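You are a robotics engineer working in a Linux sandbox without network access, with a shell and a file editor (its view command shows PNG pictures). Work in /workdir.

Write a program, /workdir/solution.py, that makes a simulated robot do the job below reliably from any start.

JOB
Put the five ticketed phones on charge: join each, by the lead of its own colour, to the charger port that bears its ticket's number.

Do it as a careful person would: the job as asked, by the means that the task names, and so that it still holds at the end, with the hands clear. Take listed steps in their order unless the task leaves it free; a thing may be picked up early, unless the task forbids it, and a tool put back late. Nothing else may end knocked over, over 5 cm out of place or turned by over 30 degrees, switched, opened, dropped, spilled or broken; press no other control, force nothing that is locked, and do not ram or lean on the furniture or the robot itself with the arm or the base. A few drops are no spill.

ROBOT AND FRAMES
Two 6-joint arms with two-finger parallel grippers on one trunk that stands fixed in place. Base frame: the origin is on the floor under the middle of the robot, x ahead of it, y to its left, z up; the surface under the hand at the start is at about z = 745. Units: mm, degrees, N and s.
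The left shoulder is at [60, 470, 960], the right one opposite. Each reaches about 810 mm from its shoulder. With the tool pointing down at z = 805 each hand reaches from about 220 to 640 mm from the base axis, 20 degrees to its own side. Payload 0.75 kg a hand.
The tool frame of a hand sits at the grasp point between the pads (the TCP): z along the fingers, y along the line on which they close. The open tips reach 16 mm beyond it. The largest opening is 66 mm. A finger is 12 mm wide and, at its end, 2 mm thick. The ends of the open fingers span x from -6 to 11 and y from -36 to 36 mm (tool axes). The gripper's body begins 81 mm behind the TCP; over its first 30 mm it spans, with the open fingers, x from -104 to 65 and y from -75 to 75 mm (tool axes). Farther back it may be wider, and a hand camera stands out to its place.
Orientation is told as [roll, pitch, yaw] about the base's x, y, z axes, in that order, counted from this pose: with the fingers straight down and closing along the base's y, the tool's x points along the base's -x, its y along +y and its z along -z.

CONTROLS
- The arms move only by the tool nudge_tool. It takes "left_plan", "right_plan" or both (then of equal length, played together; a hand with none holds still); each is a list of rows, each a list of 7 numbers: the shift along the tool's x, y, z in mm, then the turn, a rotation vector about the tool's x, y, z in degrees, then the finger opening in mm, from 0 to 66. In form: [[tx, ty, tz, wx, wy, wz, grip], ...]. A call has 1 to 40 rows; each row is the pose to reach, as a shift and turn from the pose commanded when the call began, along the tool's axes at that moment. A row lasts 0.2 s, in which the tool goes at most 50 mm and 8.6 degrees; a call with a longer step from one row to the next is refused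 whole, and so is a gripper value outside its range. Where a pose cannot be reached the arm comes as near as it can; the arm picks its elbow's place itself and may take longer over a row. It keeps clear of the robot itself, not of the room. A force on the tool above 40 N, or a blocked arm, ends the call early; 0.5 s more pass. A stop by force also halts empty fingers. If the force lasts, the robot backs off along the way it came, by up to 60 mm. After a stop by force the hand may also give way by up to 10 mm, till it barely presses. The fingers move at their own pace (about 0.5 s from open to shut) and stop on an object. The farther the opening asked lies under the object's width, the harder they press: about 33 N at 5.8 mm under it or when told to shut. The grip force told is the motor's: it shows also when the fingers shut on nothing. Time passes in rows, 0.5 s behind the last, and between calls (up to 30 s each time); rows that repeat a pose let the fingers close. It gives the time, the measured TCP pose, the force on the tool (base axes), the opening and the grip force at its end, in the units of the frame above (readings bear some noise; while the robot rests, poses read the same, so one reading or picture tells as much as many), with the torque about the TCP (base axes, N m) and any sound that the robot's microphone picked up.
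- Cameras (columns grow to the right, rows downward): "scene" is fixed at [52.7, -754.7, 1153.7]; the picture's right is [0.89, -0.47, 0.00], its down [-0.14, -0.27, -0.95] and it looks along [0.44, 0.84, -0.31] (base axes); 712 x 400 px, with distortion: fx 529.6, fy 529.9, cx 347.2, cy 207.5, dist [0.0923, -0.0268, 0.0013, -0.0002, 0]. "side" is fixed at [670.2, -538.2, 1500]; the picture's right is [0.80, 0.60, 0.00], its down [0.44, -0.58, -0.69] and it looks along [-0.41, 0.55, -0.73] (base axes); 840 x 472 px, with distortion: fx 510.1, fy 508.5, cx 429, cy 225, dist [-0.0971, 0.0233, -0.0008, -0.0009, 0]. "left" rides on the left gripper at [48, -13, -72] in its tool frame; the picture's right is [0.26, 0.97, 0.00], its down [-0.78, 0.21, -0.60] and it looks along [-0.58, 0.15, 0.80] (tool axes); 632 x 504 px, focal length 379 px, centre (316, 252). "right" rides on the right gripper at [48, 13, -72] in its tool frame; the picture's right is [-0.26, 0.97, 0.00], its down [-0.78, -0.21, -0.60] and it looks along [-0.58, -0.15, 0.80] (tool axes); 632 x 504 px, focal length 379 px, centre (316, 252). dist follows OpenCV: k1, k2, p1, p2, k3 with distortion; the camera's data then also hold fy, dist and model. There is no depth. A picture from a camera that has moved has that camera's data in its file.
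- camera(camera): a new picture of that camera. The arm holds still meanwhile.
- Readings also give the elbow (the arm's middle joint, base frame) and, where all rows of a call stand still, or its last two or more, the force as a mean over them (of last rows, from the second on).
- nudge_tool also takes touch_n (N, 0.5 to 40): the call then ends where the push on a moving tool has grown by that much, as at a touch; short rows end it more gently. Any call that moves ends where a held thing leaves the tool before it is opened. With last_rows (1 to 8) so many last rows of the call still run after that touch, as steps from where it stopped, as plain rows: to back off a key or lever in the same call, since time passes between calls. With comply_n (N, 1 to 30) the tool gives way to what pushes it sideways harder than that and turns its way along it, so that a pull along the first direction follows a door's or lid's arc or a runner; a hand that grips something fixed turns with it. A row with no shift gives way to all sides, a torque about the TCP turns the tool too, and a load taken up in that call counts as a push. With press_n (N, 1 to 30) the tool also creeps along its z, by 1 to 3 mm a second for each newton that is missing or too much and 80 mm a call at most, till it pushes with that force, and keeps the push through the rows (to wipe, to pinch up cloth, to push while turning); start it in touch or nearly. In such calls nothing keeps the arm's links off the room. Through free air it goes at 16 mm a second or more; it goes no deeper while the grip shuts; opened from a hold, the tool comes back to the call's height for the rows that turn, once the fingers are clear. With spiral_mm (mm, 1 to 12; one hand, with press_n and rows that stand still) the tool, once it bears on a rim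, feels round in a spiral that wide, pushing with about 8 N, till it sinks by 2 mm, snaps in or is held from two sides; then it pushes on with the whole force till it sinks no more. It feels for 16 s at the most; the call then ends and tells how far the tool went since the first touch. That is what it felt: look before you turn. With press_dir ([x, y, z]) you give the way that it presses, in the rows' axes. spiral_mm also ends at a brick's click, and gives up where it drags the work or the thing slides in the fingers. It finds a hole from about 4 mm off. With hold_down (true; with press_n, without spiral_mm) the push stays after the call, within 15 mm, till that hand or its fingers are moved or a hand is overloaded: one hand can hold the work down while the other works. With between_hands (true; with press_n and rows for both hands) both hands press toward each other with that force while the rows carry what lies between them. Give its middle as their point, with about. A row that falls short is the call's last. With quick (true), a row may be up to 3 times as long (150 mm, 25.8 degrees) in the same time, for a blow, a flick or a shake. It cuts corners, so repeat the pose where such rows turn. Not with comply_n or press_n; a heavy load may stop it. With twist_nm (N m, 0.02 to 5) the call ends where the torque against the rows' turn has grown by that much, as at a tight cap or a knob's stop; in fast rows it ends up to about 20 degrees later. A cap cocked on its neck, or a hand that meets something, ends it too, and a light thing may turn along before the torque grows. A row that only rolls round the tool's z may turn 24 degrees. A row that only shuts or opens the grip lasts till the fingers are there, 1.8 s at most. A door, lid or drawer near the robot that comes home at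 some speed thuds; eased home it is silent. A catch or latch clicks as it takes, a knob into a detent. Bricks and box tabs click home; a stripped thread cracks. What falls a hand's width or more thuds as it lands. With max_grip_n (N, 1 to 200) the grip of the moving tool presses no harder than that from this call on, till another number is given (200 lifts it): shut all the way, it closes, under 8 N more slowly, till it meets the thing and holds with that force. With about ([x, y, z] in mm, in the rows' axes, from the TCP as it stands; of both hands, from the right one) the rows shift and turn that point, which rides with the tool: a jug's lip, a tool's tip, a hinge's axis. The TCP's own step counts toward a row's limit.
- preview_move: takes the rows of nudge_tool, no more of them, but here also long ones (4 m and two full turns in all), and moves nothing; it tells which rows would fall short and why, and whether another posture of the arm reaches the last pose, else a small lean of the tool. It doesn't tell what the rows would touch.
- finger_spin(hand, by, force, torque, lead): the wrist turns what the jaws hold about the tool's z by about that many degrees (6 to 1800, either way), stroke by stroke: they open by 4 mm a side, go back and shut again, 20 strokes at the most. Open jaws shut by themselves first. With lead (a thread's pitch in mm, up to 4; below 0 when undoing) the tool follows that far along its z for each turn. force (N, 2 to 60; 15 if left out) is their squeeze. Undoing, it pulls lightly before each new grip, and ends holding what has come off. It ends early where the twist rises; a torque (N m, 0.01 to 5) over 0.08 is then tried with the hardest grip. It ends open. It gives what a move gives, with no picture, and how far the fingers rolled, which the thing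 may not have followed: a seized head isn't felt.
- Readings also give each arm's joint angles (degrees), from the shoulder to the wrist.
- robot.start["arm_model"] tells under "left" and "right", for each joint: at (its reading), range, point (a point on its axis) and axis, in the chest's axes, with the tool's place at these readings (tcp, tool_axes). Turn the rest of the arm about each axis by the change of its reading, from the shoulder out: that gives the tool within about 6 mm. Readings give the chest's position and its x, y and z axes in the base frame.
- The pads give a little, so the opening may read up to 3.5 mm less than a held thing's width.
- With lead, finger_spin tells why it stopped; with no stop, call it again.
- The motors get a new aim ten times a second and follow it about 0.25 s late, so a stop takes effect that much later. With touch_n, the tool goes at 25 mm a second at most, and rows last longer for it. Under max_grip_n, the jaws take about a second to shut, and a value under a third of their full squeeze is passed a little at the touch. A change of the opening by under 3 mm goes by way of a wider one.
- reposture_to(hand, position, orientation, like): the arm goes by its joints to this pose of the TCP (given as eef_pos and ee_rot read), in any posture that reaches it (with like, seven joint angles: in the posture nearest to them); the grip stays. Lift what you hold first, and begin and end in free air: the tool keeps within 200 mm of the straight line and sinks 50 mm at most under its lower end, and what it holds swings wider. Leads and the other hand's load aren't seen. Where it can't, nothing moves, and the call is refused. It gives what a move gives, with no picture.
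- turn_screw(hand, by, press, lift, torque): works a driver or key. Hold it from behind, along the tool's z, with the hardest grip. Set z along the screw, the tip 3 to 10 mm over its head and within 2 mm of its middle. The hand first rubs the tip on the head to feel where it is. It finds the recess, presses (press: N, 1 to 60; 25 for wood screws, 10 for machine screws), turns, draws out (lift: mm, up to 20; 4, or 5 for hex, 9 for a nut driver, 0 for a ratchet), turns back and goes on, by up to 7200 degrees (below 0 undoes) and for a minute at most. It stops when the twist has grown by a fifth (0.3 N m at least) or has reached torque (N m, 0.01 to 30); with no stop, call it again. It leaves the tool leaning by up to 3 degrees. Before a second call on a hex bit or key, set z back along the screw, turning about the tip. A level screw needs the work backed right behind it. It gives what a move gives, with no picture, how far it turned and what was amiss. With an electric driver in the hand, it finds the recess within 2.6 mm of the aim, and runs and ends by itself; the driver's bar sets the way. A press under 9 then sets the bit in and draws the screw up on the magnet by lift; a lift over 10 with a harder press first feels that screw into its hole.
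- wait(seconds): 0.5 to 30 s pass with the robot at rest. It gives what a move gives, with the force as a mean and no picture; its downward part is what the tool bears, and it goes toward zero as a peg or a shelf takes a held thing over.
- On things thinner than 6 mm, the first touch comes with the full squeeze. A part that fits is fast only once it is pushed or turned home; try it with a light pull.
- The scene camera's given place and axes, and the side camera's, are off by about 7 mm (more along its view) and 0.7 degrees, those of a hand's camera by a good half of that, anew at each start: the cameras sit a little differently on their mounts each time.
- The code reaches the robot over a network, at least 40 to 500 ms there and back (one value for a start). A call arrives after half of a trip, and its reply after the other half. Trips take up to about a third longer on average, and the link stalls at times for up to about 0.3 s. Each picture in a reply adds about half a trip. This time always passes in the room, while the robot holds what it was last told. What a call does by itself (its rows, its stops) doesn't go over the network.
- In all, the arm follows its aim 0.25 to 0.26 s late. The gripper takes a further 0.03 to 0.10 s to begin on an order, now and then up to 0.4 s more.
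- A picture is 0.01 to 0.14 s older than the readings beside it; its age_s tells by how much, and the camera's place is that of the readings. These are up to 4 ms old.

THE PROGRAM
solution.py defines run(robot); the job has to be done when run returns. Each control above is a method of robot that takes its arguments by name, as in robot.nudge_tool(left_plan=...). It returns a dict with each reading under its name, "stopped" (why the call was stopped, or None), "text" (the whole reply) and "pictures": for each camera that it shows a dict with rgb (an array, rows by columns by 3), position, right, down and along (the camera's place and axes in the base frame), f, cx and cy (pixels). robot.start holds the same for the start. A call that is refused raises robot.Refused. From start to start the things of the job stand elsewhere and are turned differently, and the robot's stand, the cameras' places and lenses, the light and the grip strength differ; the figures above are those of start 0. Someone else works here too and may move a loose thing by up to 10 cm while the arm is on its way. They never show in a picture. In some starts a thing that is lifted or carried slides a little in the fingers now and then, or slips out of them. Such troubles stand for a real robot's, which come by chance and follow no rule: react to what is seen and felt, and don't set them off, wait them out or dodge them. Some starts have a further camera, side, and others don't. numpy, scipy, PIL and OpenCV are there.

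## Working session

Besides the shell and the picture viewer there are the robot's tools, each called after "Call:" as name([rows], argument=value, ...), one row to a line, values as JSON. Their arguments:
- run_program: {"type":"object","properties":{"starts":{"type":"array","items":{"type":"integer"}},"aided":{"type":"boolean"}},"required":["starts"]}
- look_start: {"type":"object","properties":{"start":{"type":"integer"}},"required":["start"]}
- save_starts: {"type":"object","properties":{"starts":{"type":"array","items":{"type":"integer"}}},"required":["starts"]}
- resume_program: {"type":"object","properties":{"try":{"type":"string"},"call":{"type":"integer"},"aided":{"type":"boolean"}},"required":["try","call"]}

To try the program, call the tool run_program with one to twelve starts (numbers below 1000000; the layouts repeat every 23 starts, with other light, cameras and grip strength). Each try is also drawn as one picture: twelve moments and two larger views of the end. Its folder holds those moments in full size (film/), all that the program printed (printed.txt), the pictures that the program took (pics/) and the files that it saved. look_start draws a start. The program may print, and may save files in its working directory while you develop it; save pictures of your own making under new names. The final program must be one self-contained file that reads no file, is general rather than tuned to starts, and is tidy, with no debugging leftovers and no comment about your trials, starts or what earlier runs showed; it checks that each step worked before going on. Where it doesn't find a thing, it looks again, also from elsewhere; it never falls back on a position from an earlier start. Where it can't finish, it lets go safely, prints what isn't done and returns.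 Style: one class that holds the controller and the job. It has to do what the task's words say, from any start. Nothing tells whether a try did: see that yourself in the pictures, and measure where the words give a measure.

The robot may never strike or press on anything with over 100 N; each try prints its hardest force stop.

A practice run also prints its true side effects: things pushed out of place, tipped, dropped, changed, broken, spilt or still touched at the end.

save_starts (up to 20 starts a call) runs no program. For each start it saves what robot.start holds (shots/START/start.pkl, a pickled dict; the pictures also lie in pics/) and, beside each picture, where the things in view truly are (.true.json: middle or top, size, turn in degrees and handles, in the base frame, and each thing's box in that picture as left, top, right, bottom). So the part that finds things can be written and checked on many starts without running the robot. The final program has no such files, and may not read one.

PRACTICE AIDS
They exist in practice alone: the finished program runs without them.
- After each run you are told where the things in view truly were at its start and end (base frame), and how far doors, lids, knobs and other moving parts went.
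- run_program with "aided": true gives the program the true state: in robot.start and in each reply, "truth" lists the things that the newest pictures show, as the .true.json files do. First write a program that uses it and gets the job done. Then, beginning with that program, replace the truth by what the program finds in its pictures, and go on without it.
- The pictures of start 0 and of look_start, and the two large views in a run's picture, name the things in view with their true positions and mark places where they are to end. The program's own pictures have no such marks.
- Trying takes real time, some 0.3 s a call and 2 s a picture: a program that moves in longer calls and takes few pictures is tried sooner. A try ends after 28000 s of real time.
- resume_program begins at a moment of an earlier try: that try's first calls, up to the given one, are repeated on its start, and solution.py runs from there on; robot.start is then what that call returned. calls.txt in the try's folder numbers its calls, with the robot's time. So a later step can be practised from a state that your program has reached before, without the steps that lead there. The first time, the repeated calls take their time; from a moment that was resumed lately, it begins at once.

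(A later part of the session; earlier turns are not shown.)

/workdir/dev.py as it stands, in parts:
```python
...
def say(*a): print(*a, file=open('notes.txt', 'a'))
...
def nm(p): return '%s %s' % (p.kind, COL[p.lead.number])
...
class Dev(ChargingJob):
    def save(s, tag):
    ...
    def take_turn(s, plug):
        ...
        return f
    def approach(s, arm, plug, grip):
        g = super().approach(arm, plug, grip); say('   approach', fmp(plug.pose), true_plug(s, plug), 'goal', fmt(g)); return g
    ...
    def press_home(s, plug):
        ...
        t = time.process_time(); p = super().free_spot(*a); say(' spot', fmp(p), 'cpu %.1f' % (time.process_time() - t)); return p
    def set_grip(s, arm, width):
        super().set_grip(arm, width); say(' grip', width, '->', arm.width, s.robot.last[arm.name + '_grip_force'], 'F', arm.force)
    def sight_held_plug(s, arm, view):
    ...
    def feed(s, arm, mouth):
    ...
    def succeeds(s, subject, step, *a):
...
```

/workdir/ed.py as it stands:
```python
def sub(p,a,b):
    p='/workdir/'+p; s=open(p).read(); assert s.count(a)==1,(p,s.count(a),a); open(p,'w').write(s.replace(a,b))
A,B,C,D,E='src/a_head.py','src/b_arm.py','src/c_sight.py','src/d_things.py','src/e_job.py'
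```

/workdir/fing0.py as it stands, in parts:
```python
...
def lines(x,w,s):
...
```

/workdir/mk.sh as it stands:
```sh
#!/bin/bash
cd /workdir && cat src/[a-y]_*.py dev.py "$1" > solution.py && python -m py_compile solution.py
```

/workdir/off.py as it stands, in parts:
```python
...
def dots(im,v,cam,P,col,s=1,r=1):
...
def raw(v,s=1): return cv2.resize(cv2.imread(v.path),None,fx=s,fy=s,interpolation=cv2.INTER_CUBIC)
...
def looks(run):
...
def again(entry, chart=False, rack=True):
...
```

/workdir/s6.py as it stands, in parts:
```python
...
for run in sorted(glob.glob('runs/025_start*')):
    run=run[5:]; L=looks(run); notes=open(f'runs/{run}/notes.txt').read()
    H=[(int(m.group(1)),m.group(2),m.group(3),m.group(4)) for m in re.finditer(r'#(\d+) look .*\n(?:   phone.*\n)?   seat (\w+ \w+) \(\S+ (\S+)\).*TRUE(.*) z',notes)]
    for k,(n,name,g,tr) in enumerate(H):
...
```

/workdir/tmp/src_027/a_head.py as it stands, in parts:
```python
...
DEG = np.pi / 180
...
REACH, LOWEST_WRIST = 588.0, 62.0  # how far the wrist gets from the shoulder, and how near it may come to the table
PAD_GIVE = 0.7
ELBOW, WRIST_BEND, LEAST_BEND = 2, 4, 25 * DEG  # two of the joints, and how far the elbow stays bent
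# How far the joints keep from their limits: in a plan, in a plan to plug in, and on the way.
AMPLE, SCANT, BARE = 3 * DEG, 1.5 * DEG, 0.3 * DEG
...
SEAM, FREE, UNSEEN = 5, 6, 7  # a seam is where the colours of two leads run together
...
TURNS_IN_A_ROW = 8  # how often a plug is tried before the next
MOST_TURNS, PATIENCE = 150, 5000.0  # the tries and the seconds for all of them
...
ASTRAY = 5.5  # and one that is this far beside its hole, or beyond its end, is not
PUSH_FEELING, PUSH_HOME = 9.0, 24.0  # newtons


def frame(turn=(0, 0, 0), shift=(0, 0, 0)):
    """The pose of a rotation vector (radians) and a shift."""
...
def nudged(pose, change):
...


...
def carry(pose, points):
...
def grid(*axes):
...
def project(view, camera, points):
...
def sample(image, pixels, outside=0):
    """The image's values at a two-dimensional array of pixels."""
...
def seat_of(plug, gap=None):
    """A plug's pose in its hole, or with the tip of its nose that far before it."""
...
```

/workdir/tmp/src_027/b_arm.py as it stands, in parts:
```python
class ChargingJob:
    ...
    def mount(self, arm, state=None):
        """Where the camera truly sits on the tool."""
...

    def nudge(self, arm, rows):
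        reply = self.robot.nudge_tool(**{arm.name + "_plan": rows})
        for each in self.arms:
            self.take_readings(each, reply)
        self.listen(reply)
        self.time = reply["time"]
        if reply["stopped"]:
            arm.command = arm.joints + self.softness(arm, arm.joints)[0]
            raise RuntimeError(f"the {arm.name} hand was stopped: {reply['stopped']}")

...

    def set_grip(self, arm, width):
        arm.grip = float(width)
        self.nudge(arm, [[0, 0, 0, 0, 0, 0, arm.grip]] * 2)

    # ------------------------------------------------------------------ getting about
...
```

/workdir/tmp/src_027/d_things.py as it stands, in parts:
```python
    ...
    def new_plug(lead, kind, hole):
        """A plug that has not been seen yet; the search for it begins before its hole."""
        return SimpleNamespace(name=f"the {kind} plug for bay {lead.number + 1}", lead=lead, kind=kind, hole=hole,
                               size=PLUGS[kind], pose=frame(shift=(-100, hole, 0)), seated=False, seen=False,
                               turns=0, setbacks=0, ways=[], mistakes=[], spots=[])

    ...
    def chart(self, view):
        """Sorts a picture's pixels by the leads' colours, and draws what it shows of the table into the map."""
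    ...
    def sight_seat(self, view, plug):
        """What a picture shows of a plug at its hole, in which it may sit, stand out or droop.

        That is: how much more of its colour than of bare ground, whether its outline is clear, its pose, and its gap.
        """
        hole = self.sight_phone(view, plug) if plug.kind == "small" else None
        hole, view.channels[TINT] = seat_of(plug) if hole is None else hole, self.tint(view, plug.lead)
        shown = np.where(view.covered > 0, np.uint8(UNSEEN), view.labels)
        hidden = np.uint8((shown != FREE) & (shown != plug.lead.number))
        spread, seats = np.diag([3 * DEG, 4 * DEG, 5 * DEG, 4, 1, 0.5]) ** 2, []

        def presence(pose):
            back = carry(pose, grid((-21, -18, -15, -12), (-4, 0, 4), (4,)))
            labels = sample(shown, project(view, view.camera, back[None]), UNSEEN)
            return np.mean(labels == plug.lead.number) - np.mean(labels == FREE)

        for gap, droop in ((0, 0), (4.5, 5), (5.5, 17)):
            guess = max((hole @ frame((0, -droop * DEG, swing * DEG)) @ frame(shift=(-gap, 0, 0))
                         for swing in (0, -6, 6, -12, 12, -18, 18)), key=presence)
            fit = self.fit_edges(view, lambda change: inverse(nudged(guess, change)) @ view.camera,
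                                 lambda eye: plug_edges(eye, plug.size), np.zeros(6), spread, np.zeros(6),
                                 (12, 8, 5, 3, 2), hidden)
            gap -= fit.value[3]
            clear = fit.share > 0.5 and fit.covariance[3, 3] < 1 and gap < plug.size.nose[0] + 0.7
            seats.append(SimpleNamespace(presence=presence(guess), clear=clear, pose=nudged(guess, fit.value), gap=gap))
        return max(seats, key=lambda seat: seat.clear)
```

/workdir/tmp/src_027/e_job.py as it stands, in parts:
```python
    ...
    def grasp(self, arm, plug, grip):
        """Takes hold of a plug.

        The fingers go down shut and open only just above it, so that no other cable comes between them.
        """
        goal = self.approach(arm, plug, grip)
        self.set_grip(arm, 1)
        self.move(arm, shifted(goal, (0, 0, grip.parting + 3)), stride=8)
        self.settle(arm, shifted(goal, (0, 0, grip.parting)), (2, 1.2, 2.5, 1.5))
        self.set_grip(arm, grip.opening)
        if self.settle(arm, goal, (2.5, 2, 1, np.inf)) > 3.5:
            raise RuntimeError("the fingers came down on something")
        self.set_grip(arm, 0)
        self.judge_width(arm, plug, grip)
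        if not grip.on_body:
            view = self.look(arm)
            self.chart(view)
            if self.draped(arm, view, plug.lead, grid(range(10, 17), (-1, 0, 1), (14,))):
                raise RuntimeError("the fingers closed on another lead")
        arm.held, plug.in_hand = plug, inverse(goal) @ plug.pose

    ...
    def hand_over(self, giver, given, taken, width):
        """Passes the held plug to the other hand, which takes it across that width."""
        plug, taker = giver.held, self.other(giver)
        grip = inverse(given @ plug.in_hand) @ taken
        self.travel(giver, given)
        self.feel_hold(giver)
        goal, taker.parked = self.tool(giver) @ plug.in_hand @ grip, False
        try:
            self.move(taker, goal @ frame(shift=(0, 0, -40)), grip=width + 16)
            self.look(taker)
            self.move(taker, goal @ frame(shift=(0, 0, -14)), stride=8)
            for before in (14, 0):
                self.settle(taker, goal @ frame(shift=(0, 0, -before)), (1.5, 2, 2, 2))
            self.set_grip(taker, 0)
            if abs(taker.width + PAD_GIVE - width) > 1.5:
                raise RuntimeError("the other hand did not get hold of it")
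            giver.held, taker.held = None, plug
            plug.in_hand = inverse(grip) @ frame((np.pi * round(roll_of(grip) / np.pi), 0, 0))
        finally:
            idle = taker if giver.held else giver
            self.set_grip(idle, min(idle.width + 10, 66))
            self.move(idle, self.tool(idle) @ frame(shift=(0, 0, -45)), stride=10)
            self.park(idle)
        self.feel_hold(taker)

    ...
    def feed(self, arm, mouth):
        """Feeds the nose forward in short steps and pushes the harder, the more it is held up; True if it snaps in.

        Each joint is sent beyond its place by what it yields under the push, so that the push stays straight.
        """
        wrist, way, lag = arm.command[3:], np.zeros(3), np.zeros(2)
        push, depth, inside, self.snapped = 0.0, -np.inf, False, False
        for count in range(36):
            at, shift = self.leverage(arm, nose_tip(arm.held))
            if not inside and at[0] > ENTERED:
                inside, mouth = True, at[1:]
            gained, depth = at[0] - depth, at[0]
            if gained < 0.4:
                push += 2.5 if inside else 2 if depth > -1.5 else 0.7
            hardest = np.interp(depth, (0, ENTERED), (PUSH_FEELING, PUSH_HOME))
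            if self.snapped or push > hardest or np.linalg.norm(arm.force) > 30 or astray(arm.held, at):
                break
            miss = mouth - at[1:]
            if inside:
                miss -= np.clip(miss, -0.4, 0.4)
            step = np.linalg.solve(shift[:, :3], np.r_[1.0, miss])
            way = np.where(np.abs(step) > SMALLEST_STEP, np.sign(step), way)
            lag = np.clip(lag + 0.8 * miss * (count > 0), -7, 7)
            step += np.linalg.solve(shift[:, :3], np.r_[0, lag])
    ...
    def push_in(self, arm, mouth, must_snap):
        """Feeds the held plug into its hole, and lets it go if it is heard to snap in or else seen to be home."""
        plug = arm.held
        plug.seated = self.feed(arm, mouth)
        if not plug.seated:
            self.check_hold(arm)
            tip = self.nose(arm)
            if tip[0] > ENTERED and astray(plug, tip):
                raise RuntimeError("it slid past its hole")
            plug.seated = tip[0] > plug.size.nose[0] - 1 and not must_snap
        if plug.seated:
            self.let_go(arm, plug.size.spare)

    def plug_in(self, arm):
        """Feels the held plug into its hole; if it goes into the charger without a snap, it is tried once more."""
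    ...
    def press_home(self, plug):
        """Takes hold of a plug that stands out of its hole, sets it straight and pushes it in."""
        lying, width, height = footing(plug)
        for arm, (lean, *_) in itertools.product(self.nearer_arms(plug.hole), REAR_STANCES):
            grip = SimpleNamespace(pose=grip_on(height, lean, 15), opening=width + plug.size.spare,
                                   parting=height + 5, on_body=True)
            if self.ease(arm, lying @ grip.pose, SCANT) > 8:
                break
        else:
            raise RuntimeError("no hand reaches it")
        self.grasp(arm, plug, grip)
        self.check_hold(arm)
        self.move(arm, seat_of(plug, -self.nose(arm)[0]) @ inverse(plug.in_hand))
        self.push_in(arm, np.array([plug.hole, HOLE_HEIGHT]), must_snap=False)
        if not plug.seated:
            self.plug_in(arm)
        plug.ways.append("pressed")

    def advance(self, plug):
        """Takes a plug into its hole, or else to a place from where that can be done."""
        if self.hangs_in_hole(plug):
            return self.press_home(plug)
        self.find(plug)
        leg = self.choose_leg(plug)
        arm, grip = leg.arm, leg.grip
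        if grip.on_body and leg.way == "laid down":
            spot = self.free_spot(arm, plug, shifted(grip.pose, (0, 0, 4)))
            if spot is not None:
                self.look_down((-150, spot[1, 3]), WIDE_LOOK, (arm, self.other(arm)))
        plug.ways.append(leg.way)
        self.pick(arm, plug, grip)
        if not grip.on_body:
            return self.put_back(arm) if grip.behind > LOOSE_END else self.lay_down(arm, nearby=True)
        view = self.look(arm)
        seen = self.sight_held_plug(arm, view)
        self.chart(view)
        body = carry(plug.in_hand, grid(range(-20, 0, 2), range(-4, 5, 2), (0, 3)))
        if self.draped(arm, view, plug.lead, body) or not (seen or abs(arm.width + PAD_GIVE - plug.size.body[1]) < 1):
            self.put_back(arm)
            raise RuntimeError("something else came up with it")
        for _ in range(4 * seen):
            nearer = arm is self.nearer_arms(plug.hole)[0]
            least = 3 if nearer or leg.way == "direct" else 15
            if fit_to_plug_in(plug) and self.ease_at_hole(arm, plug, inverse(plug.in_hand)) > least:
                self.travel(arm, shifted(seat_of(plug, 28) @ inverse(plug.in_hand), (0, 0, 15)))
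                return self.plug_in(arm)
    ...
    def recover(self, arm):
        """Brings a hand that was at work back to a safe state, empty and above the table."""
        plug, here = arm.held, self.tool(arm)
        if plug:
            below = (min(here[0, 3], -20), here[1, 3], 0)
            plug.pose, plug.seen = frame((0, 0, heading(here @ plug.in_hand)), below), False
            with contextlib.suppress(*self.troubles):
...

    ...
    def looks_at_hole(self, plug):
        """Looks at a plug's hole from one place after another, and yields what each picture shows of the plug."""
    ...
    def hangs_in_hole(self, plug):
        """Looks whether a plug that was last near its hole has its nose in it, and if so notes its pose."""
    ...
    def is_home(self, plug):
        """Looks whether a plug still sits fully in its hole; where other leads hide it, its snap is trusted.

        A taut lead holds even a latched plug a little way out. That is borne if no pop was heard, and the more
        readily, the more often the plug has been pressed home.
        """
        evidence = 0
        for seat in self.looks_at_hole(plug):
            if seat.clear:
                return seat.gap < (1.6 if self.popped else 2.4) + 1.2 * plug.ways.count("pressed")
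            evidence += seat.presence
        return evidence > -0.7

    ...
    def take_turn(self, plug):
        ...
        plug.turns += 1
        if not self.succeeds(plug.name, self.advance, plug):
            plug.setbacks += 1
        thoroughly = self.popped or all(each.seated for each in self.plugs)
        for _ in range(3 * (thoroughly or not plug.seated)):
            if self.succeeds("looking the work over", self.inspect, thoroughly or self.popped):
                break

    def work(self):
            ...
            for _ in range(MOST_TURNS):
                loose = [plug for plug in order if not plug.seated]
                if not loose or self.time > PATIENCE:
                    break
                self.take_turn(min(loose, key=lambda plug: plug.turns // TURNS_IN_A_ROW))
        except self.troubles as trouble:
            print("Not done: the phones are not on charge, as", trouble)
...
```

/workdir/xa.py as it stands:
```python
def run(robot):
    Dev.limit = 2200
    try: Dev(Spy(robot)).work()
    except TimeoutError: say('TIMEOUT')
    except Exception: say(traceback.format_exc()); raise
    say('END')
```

Call:
resume_program(try="030_start146", call=166, aided=true)

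```text
start 146: the program ran to its end; ended at 267 s after 14 calls; force stops 1, the hardest at 67 N; side effects: none; picture: runs/032_start146/film.png
truly, at the start (base frame, mm): red lead middle [348.0, 31.0, 748.0]; large red plug middle [468.0, 78.0, 749.0], turned -80.0 degrees; small red plug middle [477.0, 27.0, 749.0], turned -80.0 degrees; yellow lead middle [288.0, -316.0, 747.0]; large yellow plug middle [373.0, -219.0, 749.0], turned -53.0 degrees; small yellow plug middle [405.0, -260.0, 749.0], turned -53.0 degrees; blue lead middle [345.0, 220.0, 747.0]; large blue plug middle [442.0, 305.0, 749.0], turned -60.0 degrees; small blue plug middle [468.0, 260.0, 749.0], turned -60.0 degrees; green lead middle [272.0, 59.0, 748.0]; large green plug middle [378.0, 134.0, 749.0], turned -67.0 degrees; small green plug middle [397.0, 84.0, 749.0], turned -65.0 degrees; purple lead middle [277.0, -156.0, 747.0]; large purple plug middle [378.0, -75.0, 749.0], turned -63.0 degrees; small purple plug middle [401.0, -121.0, 749.0], turned -63.0 degrees; yellow phone middle [600.0, 185.0, 785.0], turned -90.0 degrees
truly, at the end (base frame, mm): red lead middle [341.0, -48.0, 749.0]; large red plug middle [397.0, 31.0, 750.0], turned -56.0 degrees; small red plug middle [477.0, 27.0, 749.0], turned -60.0 degrees; yellow lead middle [288.0, -316.0, 747.0]; large yellow plug middle [373.0, -219.0, 749.0], turned -53.0 degrees; small yellow plug middle [405.0, -260.0, 749.0], turned -53.0 degrees; blue lead middle [345.0, 220.0, 747.0]; large blue plug middle [442.0, 305.0, 749.0], turned -60.0 degrees; small blue plug middle [468.0, 260.0, 749.0], turned -60.0 degrees; green lead middle [404.0, -40.0, 764.0]; large green plug middle [516.0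, 85.0, 784.0], turned -86.0 degrees; small green plug middle [515.0, -164.0, 784.0], turned -92.0 degrees; purple lead middle [277.0, -159.0, 747.0]; large purple plug middle [375.0, -76.0, 749.0], turned -55.0 degrees; small purple plug middle [401.0, -121.0, 749.0], turned -63.0 degrees; stained battery middle [390.0, -480.0, 761.0], turned -90.0 degrees
shut dt 0.80 [0.3, -2.0, 4.1] 16.2 33.7 stopped in row 1 (left hand): the force on the tool passed its limit at 67 N (the readings are from after the stop); the commanded pose is now the measured one
open dt 1.40 [0.3, -0.9, -0.1] 20.2 0.1 None
shut lim dt 1.10 [1.5, -2.5, 1.6] 15.8 33.4 None
again dt 1.00 [0.7, -2.8, 2.4] 15.8 33.0 None
open dt 1.40 [-0.4, -0.7, -0.2] 19.7 0.0 None
up dt 1.00 [-0.4, 0.6, -1.5] 19.7 0.0 None
up dt 1.00 [-0.2, 1.0, -0.4] 66.2 0.0 None
shut lim dt 1.30 [-0.4, 1.5, -0.3] 0.0 25.9 None
open dt 1.40 [0.8, -3.0, -0.7] 66.0 0.0 None
shut to 1 lim dt 1.40 [0.0, -1.4, -1.1] 0.1 25.6 None
open dt 1.40 [2.2, -4.3, -0.5] 65.5 0.1 None
shut free dt 1.40 [0.5, -0.6, -0.7] 0.0 25.6 None
open dt 1.30 [0.6, -1.2, -0.9] 65.7 0.1 None
shut lim30 dt 1.40 [0.5, -0.7, -0.7] 0.0 23.4 None
```

```bash
cd /workdir && cat > solution.py <<'E'
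def run(robot):
    r = robot.nudge_tool(left_plan=[[0, 0, 0, 0, 0, 0, w] for w in (26, 22, 18, 14, 10, 0, 0)])
    print(r['time'], r['left_wrist_force'], r['left_gripper_width'], r['left_grip_force'], r['stopped'])
E
```

```text
(no output)
```

Call:
resume_program(try="030_start146", call=166, aided=true)

```text
start 146: the program ran to its end; ended at 258 s after 1 calls; force stops 0; side effects: ch red lead a is still touched; ch green lead is still touched; picture: runs/033_start146/film.png
truly, at the start (base frame, mm): red lead middle [348.0, 31.0, 748.0]; large red plug middle [468.0, 78.0, 749.0], turned -80.0 degrees; small red plug middle [477.0, 27.0, 749.0], turned -80.0 degrees; yellow lead middle [288.0, -316.0, 747.0]; large yellow plug middle [373.0, -219.0, 749.0], turned -53.0 degrees; small yellow plug middle [405.0, -260.0, 749.0], turned -53.0 degrees; blue lead middle [345.0, 220.0, 747.0]; large blue plug middle [442.0, 305.0, 749.0], turned -60.0 degrees; small blue plug middle [468.0, 260.0, 749.0], turned -60.0 degrees; green lead middle [272.0, 59.0, 748.0]; large green plug middle [378.0, 134.0, 749.0], turned -67.0 degrees; small green plug middle [397.0, 84.0, 749.0], turned -65.0 degrees; purple lead middle [277.0, -156.0, 747.0]; large purple plug middle [378.0, -75.0, 749.0], turned -63.0 degrees; small purple plug middle [401.0, -121.0, 749.0], turned -63.0 degrees; yellow phone middle [600.0, 185.0, 785.0], turned -90.0 degrees
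truly, at the end (base frame, mm): red lead middle [338.0, -46.0, 748.0]; large red plug middle [397.0, 24.0, 751.0], turned -66.0 degrees; small red plug middle [477.0, 27.0, 749.0], turned -60.0 degrees; yellow lead middle [288.0, -316.0, 747.0]; large yellow plug middle [373.0, -219.0, 749.0], turned -53.0 degrees; small yellow plug middle [405.0, -260.0, 749.0], turned -53.0 degrees; blue lead middle [345.0, 220.0, 747.0]; large blue plug middle [442.0, 305.0, 749.0], turned -60.0 degrees; small blue plug middle [468.0, 260.0, 749.0], turned -60.0 degrees; green lead middle [405.0, -41.0, 763.0]; large green plug middle [516.0, 85.0, 784.0], turned -86.0 degrees; small green plug middle [515.0, -164.0, 784.0], turned -93.0 degrees; purple lead middle [278.0, -157.0, 747.0]; large purple plug middle [378.0, -75.0, 749.0], turned -59.0 degrees; small purple plug middle [401.0, -121.0, 749.0], turned -63.0 degrees; stained battery middle [390.0, -480.0, 761.0], turned -90.0 degrees
258.0 [-2.3, 1.2, 8.0] 18.0 33.7 None
```

```bash
cd /workdir && ls runs/031_start146/pics | grep png | tail -4; python -c "
import cv2,glob,numpy as np
fs=sorted(glob.glob('runs/031_start146/pics/*left.png'))[-2:]
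cv2.imwrite('tmp/m.png',np.hstack([cv2.imread(f)[:330,120:520] for f in ['runs/030_start146/pics/188_left.png']+fs]))"
```

```text
199_left.png
200_scene.png
202_left.png
```

View /workdir/tmp/m.png

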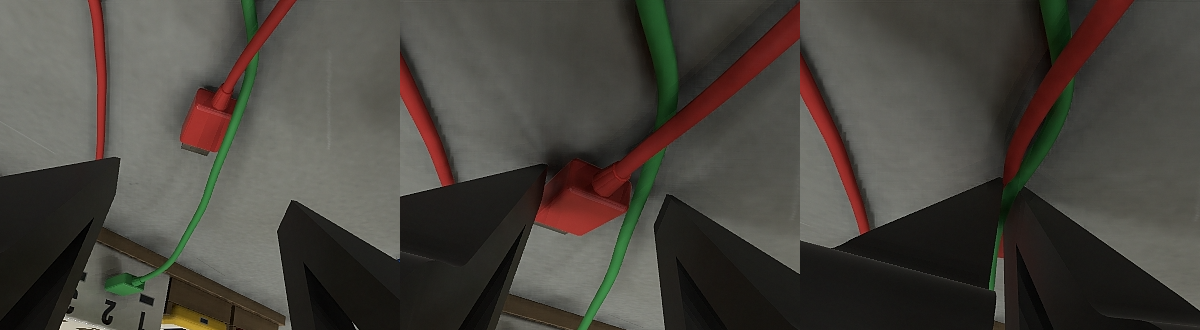

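```bash
cd /workdir && cat > solution.py <<'E'
def run(robot):
    last = [robot.start['time']]
    def go(tag, w, z=0, n=2, **k):
        r = robot.nudge_tool(left_plan=[[0, 0, z, 0, 0, 0, w]] * n, **k)
        print(tag, 'dt %.2f' % (r['time'] - last[0]), r['left_wrist_force'], r['left_gripper_width'], r['left_grip_force'], r['stopped'])
        last[0] = r['time']
    go('light', 0, max_grip_n=7); go('full', 0, max_grip_n=200)
    go('open', 30); go('light', 0, max_grip_n=7); go('full', 0, max_grip_n=200)
    go('open', 30); go('up', 30, -45); go('up', 30, -45); go('light, empty', 0, max_grip_n=7); go('full', 0, max_grip_n=200)
E
```

```text
(no output)
```

Call:
resume_program(try="030_start146", call=166, aided=true)

```text
start 146: the program ran to its end; ended at 267 s after 10 calls; force stops 0; side effects: none; picture: runs/034_start146/film.png
truly, at the start (base frame, mm): red lead middle [348.0, 31.0, 748.0]; large red plug middle [468.0, 78.0, 749.0], turned -80.0 degrees; small red plug middle [477.0, 27.0, 749.0], turned -80.0 degrees; yellow lead middle [288.0, -316.0, 747.0]; large yellow plug middle [373.0, -219.0, 749.0], turned -53.0 degrees; small yellow plug middle [405.0, -260.0, 749.0], turned -53.0 degrees; blue lead middle [345.0, 220.0, 747.0]; large blue plug middle [442.0, 305.0, 749.0], turned -60.0 degrees; small blue plug middle [468.0, 260.0, 749.0], turned -60.0 degrees; green lead middle [272.0, 59.0, 748.0]; large green plug middle [378.0, 134.0, 749.0], turned -67.0 degrees; small green plug middle [397.0, 84.0, 749.0], turned -65.0 degrees; purple lead middle [277.0, -156.0, 747.0]; large purple plug middle [378.0, -75.0, 749.0], turned -63.0 degrees; small purple plug middle [401.0, -121.0, 749.0], turned -63.0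 degrees; yellow phone middle [600.0, 185.0, 785.0], turned -90.0 degrees
truly, at the end (base frame, mm): red lead middle [339.0, -46.0, 748.0]; large red plug middle [397.0, 27.0, 750.0], turned -59.0 degrees; small red plug middle [477.0, 27.0, 749.0], turned -60.0 degrees; yellow lead middle [288.0, -316.0, 747.0]; large yellow plug middle [373.0, -219.0, 749.0], turned -53.0 degrees; small yellow plug middle [405.0, -260.0, 749.0], turned -53.0 degrees; blue lead middle [345.0, 220.0, 747.0]; large blue plug middle [442.0, 305.0, 749.0], turned -60.0 degrees; small blue plug middle [468.0, 260.0, 749.0], turned -60.0 degrees; green lead middle [404.0, -41.0, 764.0]; large green plug middle [516.0, 85.0, 784.0], turned -86.0 degrees; small green plug middle [515.0, -164.0, 784.0], turned -93.0 degrees; purple lead middle [278.0, -157.0, 747.0]; large purple plug middle [378.0, -75.0, 749.0], turned -59.0 degrees; small purple plug middle [401.0, -121.0, 749.0], turned -63.0 degrees; stained battery middle [390.0, -480.0, 761.0], turned -90.0 degrees
light dt 5.70 [-2.9, 2.1, 4.4] 19.0 6.4 None
full dt 1.00 [-1.5, 1.6, 3.9] 16.1 32.7 None
open dt 1.20 [0.2, -1.6, 3.9] 29.8 0.1 None
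light dt 1.80 [-0.3, -0.7, 3.9] 16.4 4.2 None
full dt 1.00 [-0.1, -2.1, 4.6] 16.0 29.1 None
open dt 1.10 [-0.4, -1.0, 6.4] 29.3 0.1 None
up dt 1.00 [-0.6, 0.5, -1.8] 30.0 0.0 None
up dt 1.00 [0.3, 0.5, -1.8] 30.0 0.1 None
light, empty dt 2.40 [0.8, 0.1, -1.3] 0.2 0.1 None
full dt 1.00 [0.7, -0.1, -0.8] 0.2 0.0 None
```

```bash
cd /workdir && cat > p35.py <<'E'
from ed import *
sub(A, '''PAD_GIVE = 0.7
''', '''PAD_GIVE = 0.7
LIGHT_GRIP, FULL_GRIP = 7, 200  # limits on the squeeze, in newtons
''')
sub(A, '''PUSH_FEELING, PUSH_HOME = 9.0, 24.0  # newtons
''', '''PUSH_FEELING, PUSH_HOME = 9.0, 24.0  # newtons
SNUG_GAP, SNUG_SKEW = 1.3, 8 * DEG  # a plug that stands farther out of its hole, or more askew, is touched up
LOOSE_GAP = 2.4  # and one that stands this far out does not count as plugged in
''')
sub(B, '''    def nudge(self, arm, rows):
        reply = self.robot.nudge_tool(**{arm.name + "_plan": rows})
''', '''    def nudge(self, arm, rows, **options):
        reply = self.robot.nudge_tool(**{arm.name + "_plan": rows}, **options)
''')
sub(B, '''    def set_grip(self, arm, width):
        arm.grip = float(width)
        self.nudge(arm, [[0, 0, 0, 0, 0, 0, arm.grip]] * 2)
''', '''    def set_grip(self, arm, width, squeeze=FULL_GRIP):
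        arm.grip = float(width)
        self.nudge(arm, [[0, 0, 0, 0, 0, 0, arm.grip]] * (2 if width else 3), max_grip_n=squeeze)

    def shut(self, arm):
        """Closes the fingers lightly, so that a thing can settle between them, and then squeezes it."""
        for squeeze in (LIGHT_GRIP, FULL_GRIP):
            self.set_grip(arm, 0, squeeze)
''')
sub(D, '''                               turns=0, setbacks=0, ways=[], mistakes=[], spots=[])''',
       '''                               untidy=False, turns=0, setbacks=0, ways=[], mistakes=[], spots=[])''')
sub(D, '''        That is: how much more of its colour than of bare ground, whether its outline is clear, its pose, and its gap.
''', '''        That is: how much more of its colour than of bare ground, whether its outline is clear, its pose, gap and skew.
''')
sub(D, '''            gap -= fit.value[3]
''', '''            gap, pose = gap - fit.value[3], nudged(guess, fit.value)
''')
sub(D, '''            seats.append(SimpleNamespace(presence=presence(guess), clear=clear, pose=nudged(guess, fit.value), gap=gap))
''', '''            seats.append(SimpleNamespace(presence=presence(guess), clear=clear, pose=pose, gap=gap,
                                         skew=np.linalg.norm(pose[:3, 0] - hole[:3, 0])))
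''')
sub(E, '''        self.set_grip(arm, 0)
        self.judge_width''', '''        self.shut(arm)
        self.judge_width''')
sub(E, '''            self.set_grip(taker, 0)
''', '''            self.shut(taker)
''')
sub(E, '''        Each joint is sent beyond its place by what it yields under the push, so that the push stays straight.
''', '''        Each joint is sent beyond its place by what it yields under the push, so that the push stays straight.
        The snap comes just short of the hole's end, so a few more steps follow it.
''')
sub(E, '''        push, depth, inside, self.snapped = 0.0, -np.inf, False, False
''', '''        push, depth, inside, since_snap, self.snapped = 0.0, -np.inf, False, 0, False
''')
sub(E, '''            gained, depth = at[0] - depth, at[0]
''', '''            gained, depth, since_snap = at[0] - depth, at[0], since_snap + self.snapped
''')
sub(E, '''            if self.snapped or push > hardest''', '''            if since_snap > 3 or push > hardest''')
sub(E, '''        plug.seated = self.feed(arm, mouth)
''', '''        plug.seated |= self.feed(arm, mouth)
''')
sub(E, '''            self.plug_in(arm)
        plug.ways.append("pressed")

    def advance(self, plug):
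        """Takes a plug into its hole, or else to a place from where that can be done."""
        if self.hangs_in_hole(plug):
            return self.press_home(plug)
''', '''            self.plug_in(arm)

    def touch_up(self, plug):
        """Presses a plug home again that is still fast, but has been pulled askew or a little way out."""
        plug.untidy, plug.pose = False, seat_of(plug)
        plug.ways.append("touched up")
        if self.hangs_in_hole(plug):
            self.press_home(plug)

    def advance(self, plug):
        """Takes a plug into its hole, or else to a place from where that can be done."""
        if self.hangs_in_hole(plug):
            self.press_home(plug)
            return plug.ways.append("pressed")
''')
sub(E, '''        if plug:
            below =''', '''        if plug and not plug.seated:
            below =''')
sub(E, '''        """Looks whether a plug still sits fully in its hole; where other leads hide it, its snap is trusted.

        A taut lead holds even a latched plug a little way out. That is borne if no pop was heard, and the more
        readily, the more often the plug has been pressed home.
        """
        evidence = 0
        for seat in self.looks_at_hole(plug):
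            if seat.clear:
                return seat.gap < (1.6 if self.popped else 2.4) + 1.2 * plug.ways.count("pressed")
''', '''        """Looks whether a plug still sits in its hole, and notes whether it wants touching up.

        The more often it was pressed home, the wider a gap is borne. Where other leads hide it, its snap is trusted.
        """
        evidence, plug.untidy = 0, False
        for seat in self.looks_at_hole(plug):
            if seat.clear:
                home = seat.gap < LOOSE_GAP * (1 + plug.ways.count("pressed") / 2)
                snug = seat.gap < SNUG_GAP and seat.skew < SNUG_SKEW
                plug.untidy = home and not snug and plug.ways.count("touched up") < 2
                return home
''')
sub(E, '''        if not self.succeeds(plug.name, self.advance, plug):
            plug.setbacks += 1
        thoroughly = self.popped or all(each.seated for each in self.plugs)
''', '''        if not self.succeeds(plug.name, self.touch_up if plug.seated else self.advance, plug):
            plug.setbacks += 1
        thoroughly = self.popped or all(each.seated and not each.untidy for each in self.plugs)
''')
sub(E, '''                loose = [plug for plug in order if not plug.seated]
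                if not loose or self.time > PATIENCE:
                    break
                self.take_turn(min(loose, key=lambda plug: plug.turns // TURNS_IN_A_ROW))
''', '''                due = [plug for plug in order if not plug.seated] or [plug for plug in order if plug.untidy]
                if not due or self.time > PATIENCE:
                    break
                self.take_turn(min(due, key=lambda plug: plug.turns // TURNS_IN_A_ROW))
''')
sub('dev.py', '''    def set_grip(s, arm, width):
        super().set_grip(arm, width); say(' grip', width,''', '''    def touch_up(s, plug):
        s.save('TOUCHUP ' + nm(plug))
        try: return super().touch_up(plug)
        except Exception as e: say('SETBACK touchup', nm(plug), repr(e)); raise
    def set_grip(s, arm, width, *a):
        super().set_grip(arm, width, *a); say(' grip', width, *a, 't%.1f' % s.time,''')
E
python p35.py && ./mk.sh xa.py && awk 'length>120' src/*.py | wc -l
cat > dr1.py <<'E'
from off import *
import re
ims=[];tot=0
for d in sorted(glob.glob('runs/027_*')):
    run=d.split('/')[1]; L=looks(run); lines=open(d+'/notes.txt').read().split('\n'); fresh=False
    for i,l in enumerate(lines):
        if l.startswith('   approach'): fresh=True
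        if l.startswith('TRIED'): fresh=False
        if fresh and l.startswith(' held'):
            fresh=False; n=int(re.search(r'#(\d+) look',lines[i-1]).group(1))
            job,arm,v=again(L[n],rack=False); p=arm.held
            ok=job.sight_held_plug(arm,v); job.chart(v); tot+=1
            def share(P):
                lab=sample(v.labels,project(v,job.mount(arm),P[None]),UNSEEN); return np.mean((lab<SEAM)&(lab!=p.lead.number))
            h=p.size.body[1]/2-1.5
            P0=carry(p.in_hand,grid(range(-20,0,2),range(-4,5,2),(0,3))); P1=carry(p.in_hand,grid(range(-20,0,2),np.linspace(-h,h,5),(0,3)))
            a,b=share(P0),share(P1)
            if max(a,b)>0:
                im=dots(raw(v),v,job.mount(arm),P1,(255,255,255),1,0)[40:300,190:450].copy(); cv2.putText(im,'%s %d %.2f %.2f %d'%(run[9:],n,a,b,ok),(2,14),0,.5,(0,255,255),1); ims.append(im)
print(tot,len(ims))
while len(ims)%7: ims.append(ims[-1]*0)
cv2.imwrite('tmp/m.png',np.vstack([np.hstack(ims[i:i+7]) for i in range(0,len(ims),7)]))
E
python dr1.py
```

```text
0
142 3
```

View /workdir/tmp/m.png

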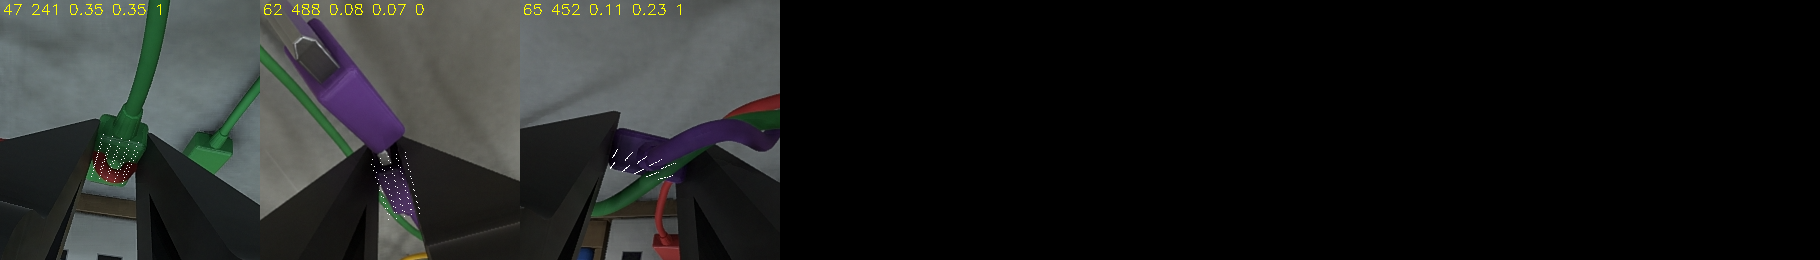

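```bash
cd /workdir && python - <<'E'
from ed import *
sub(E, '''        body = carry(plug.in_hand, grid(range(-20, 0, 2), range(-4, 5, 2), (0, 3)))
''', '''        across = np.linspace(-1, 1, 5) * (plug.size.body[1] / 2 - 1.5)
        body = carry(plug.in_hand, grid(range(-20, 0, 2), across, (0, 3)))
''')
E
./mk.sh xa.py && rm -rf tmp/src_035 && cp -r src tmp/src_035
```

```text
(no output)
```

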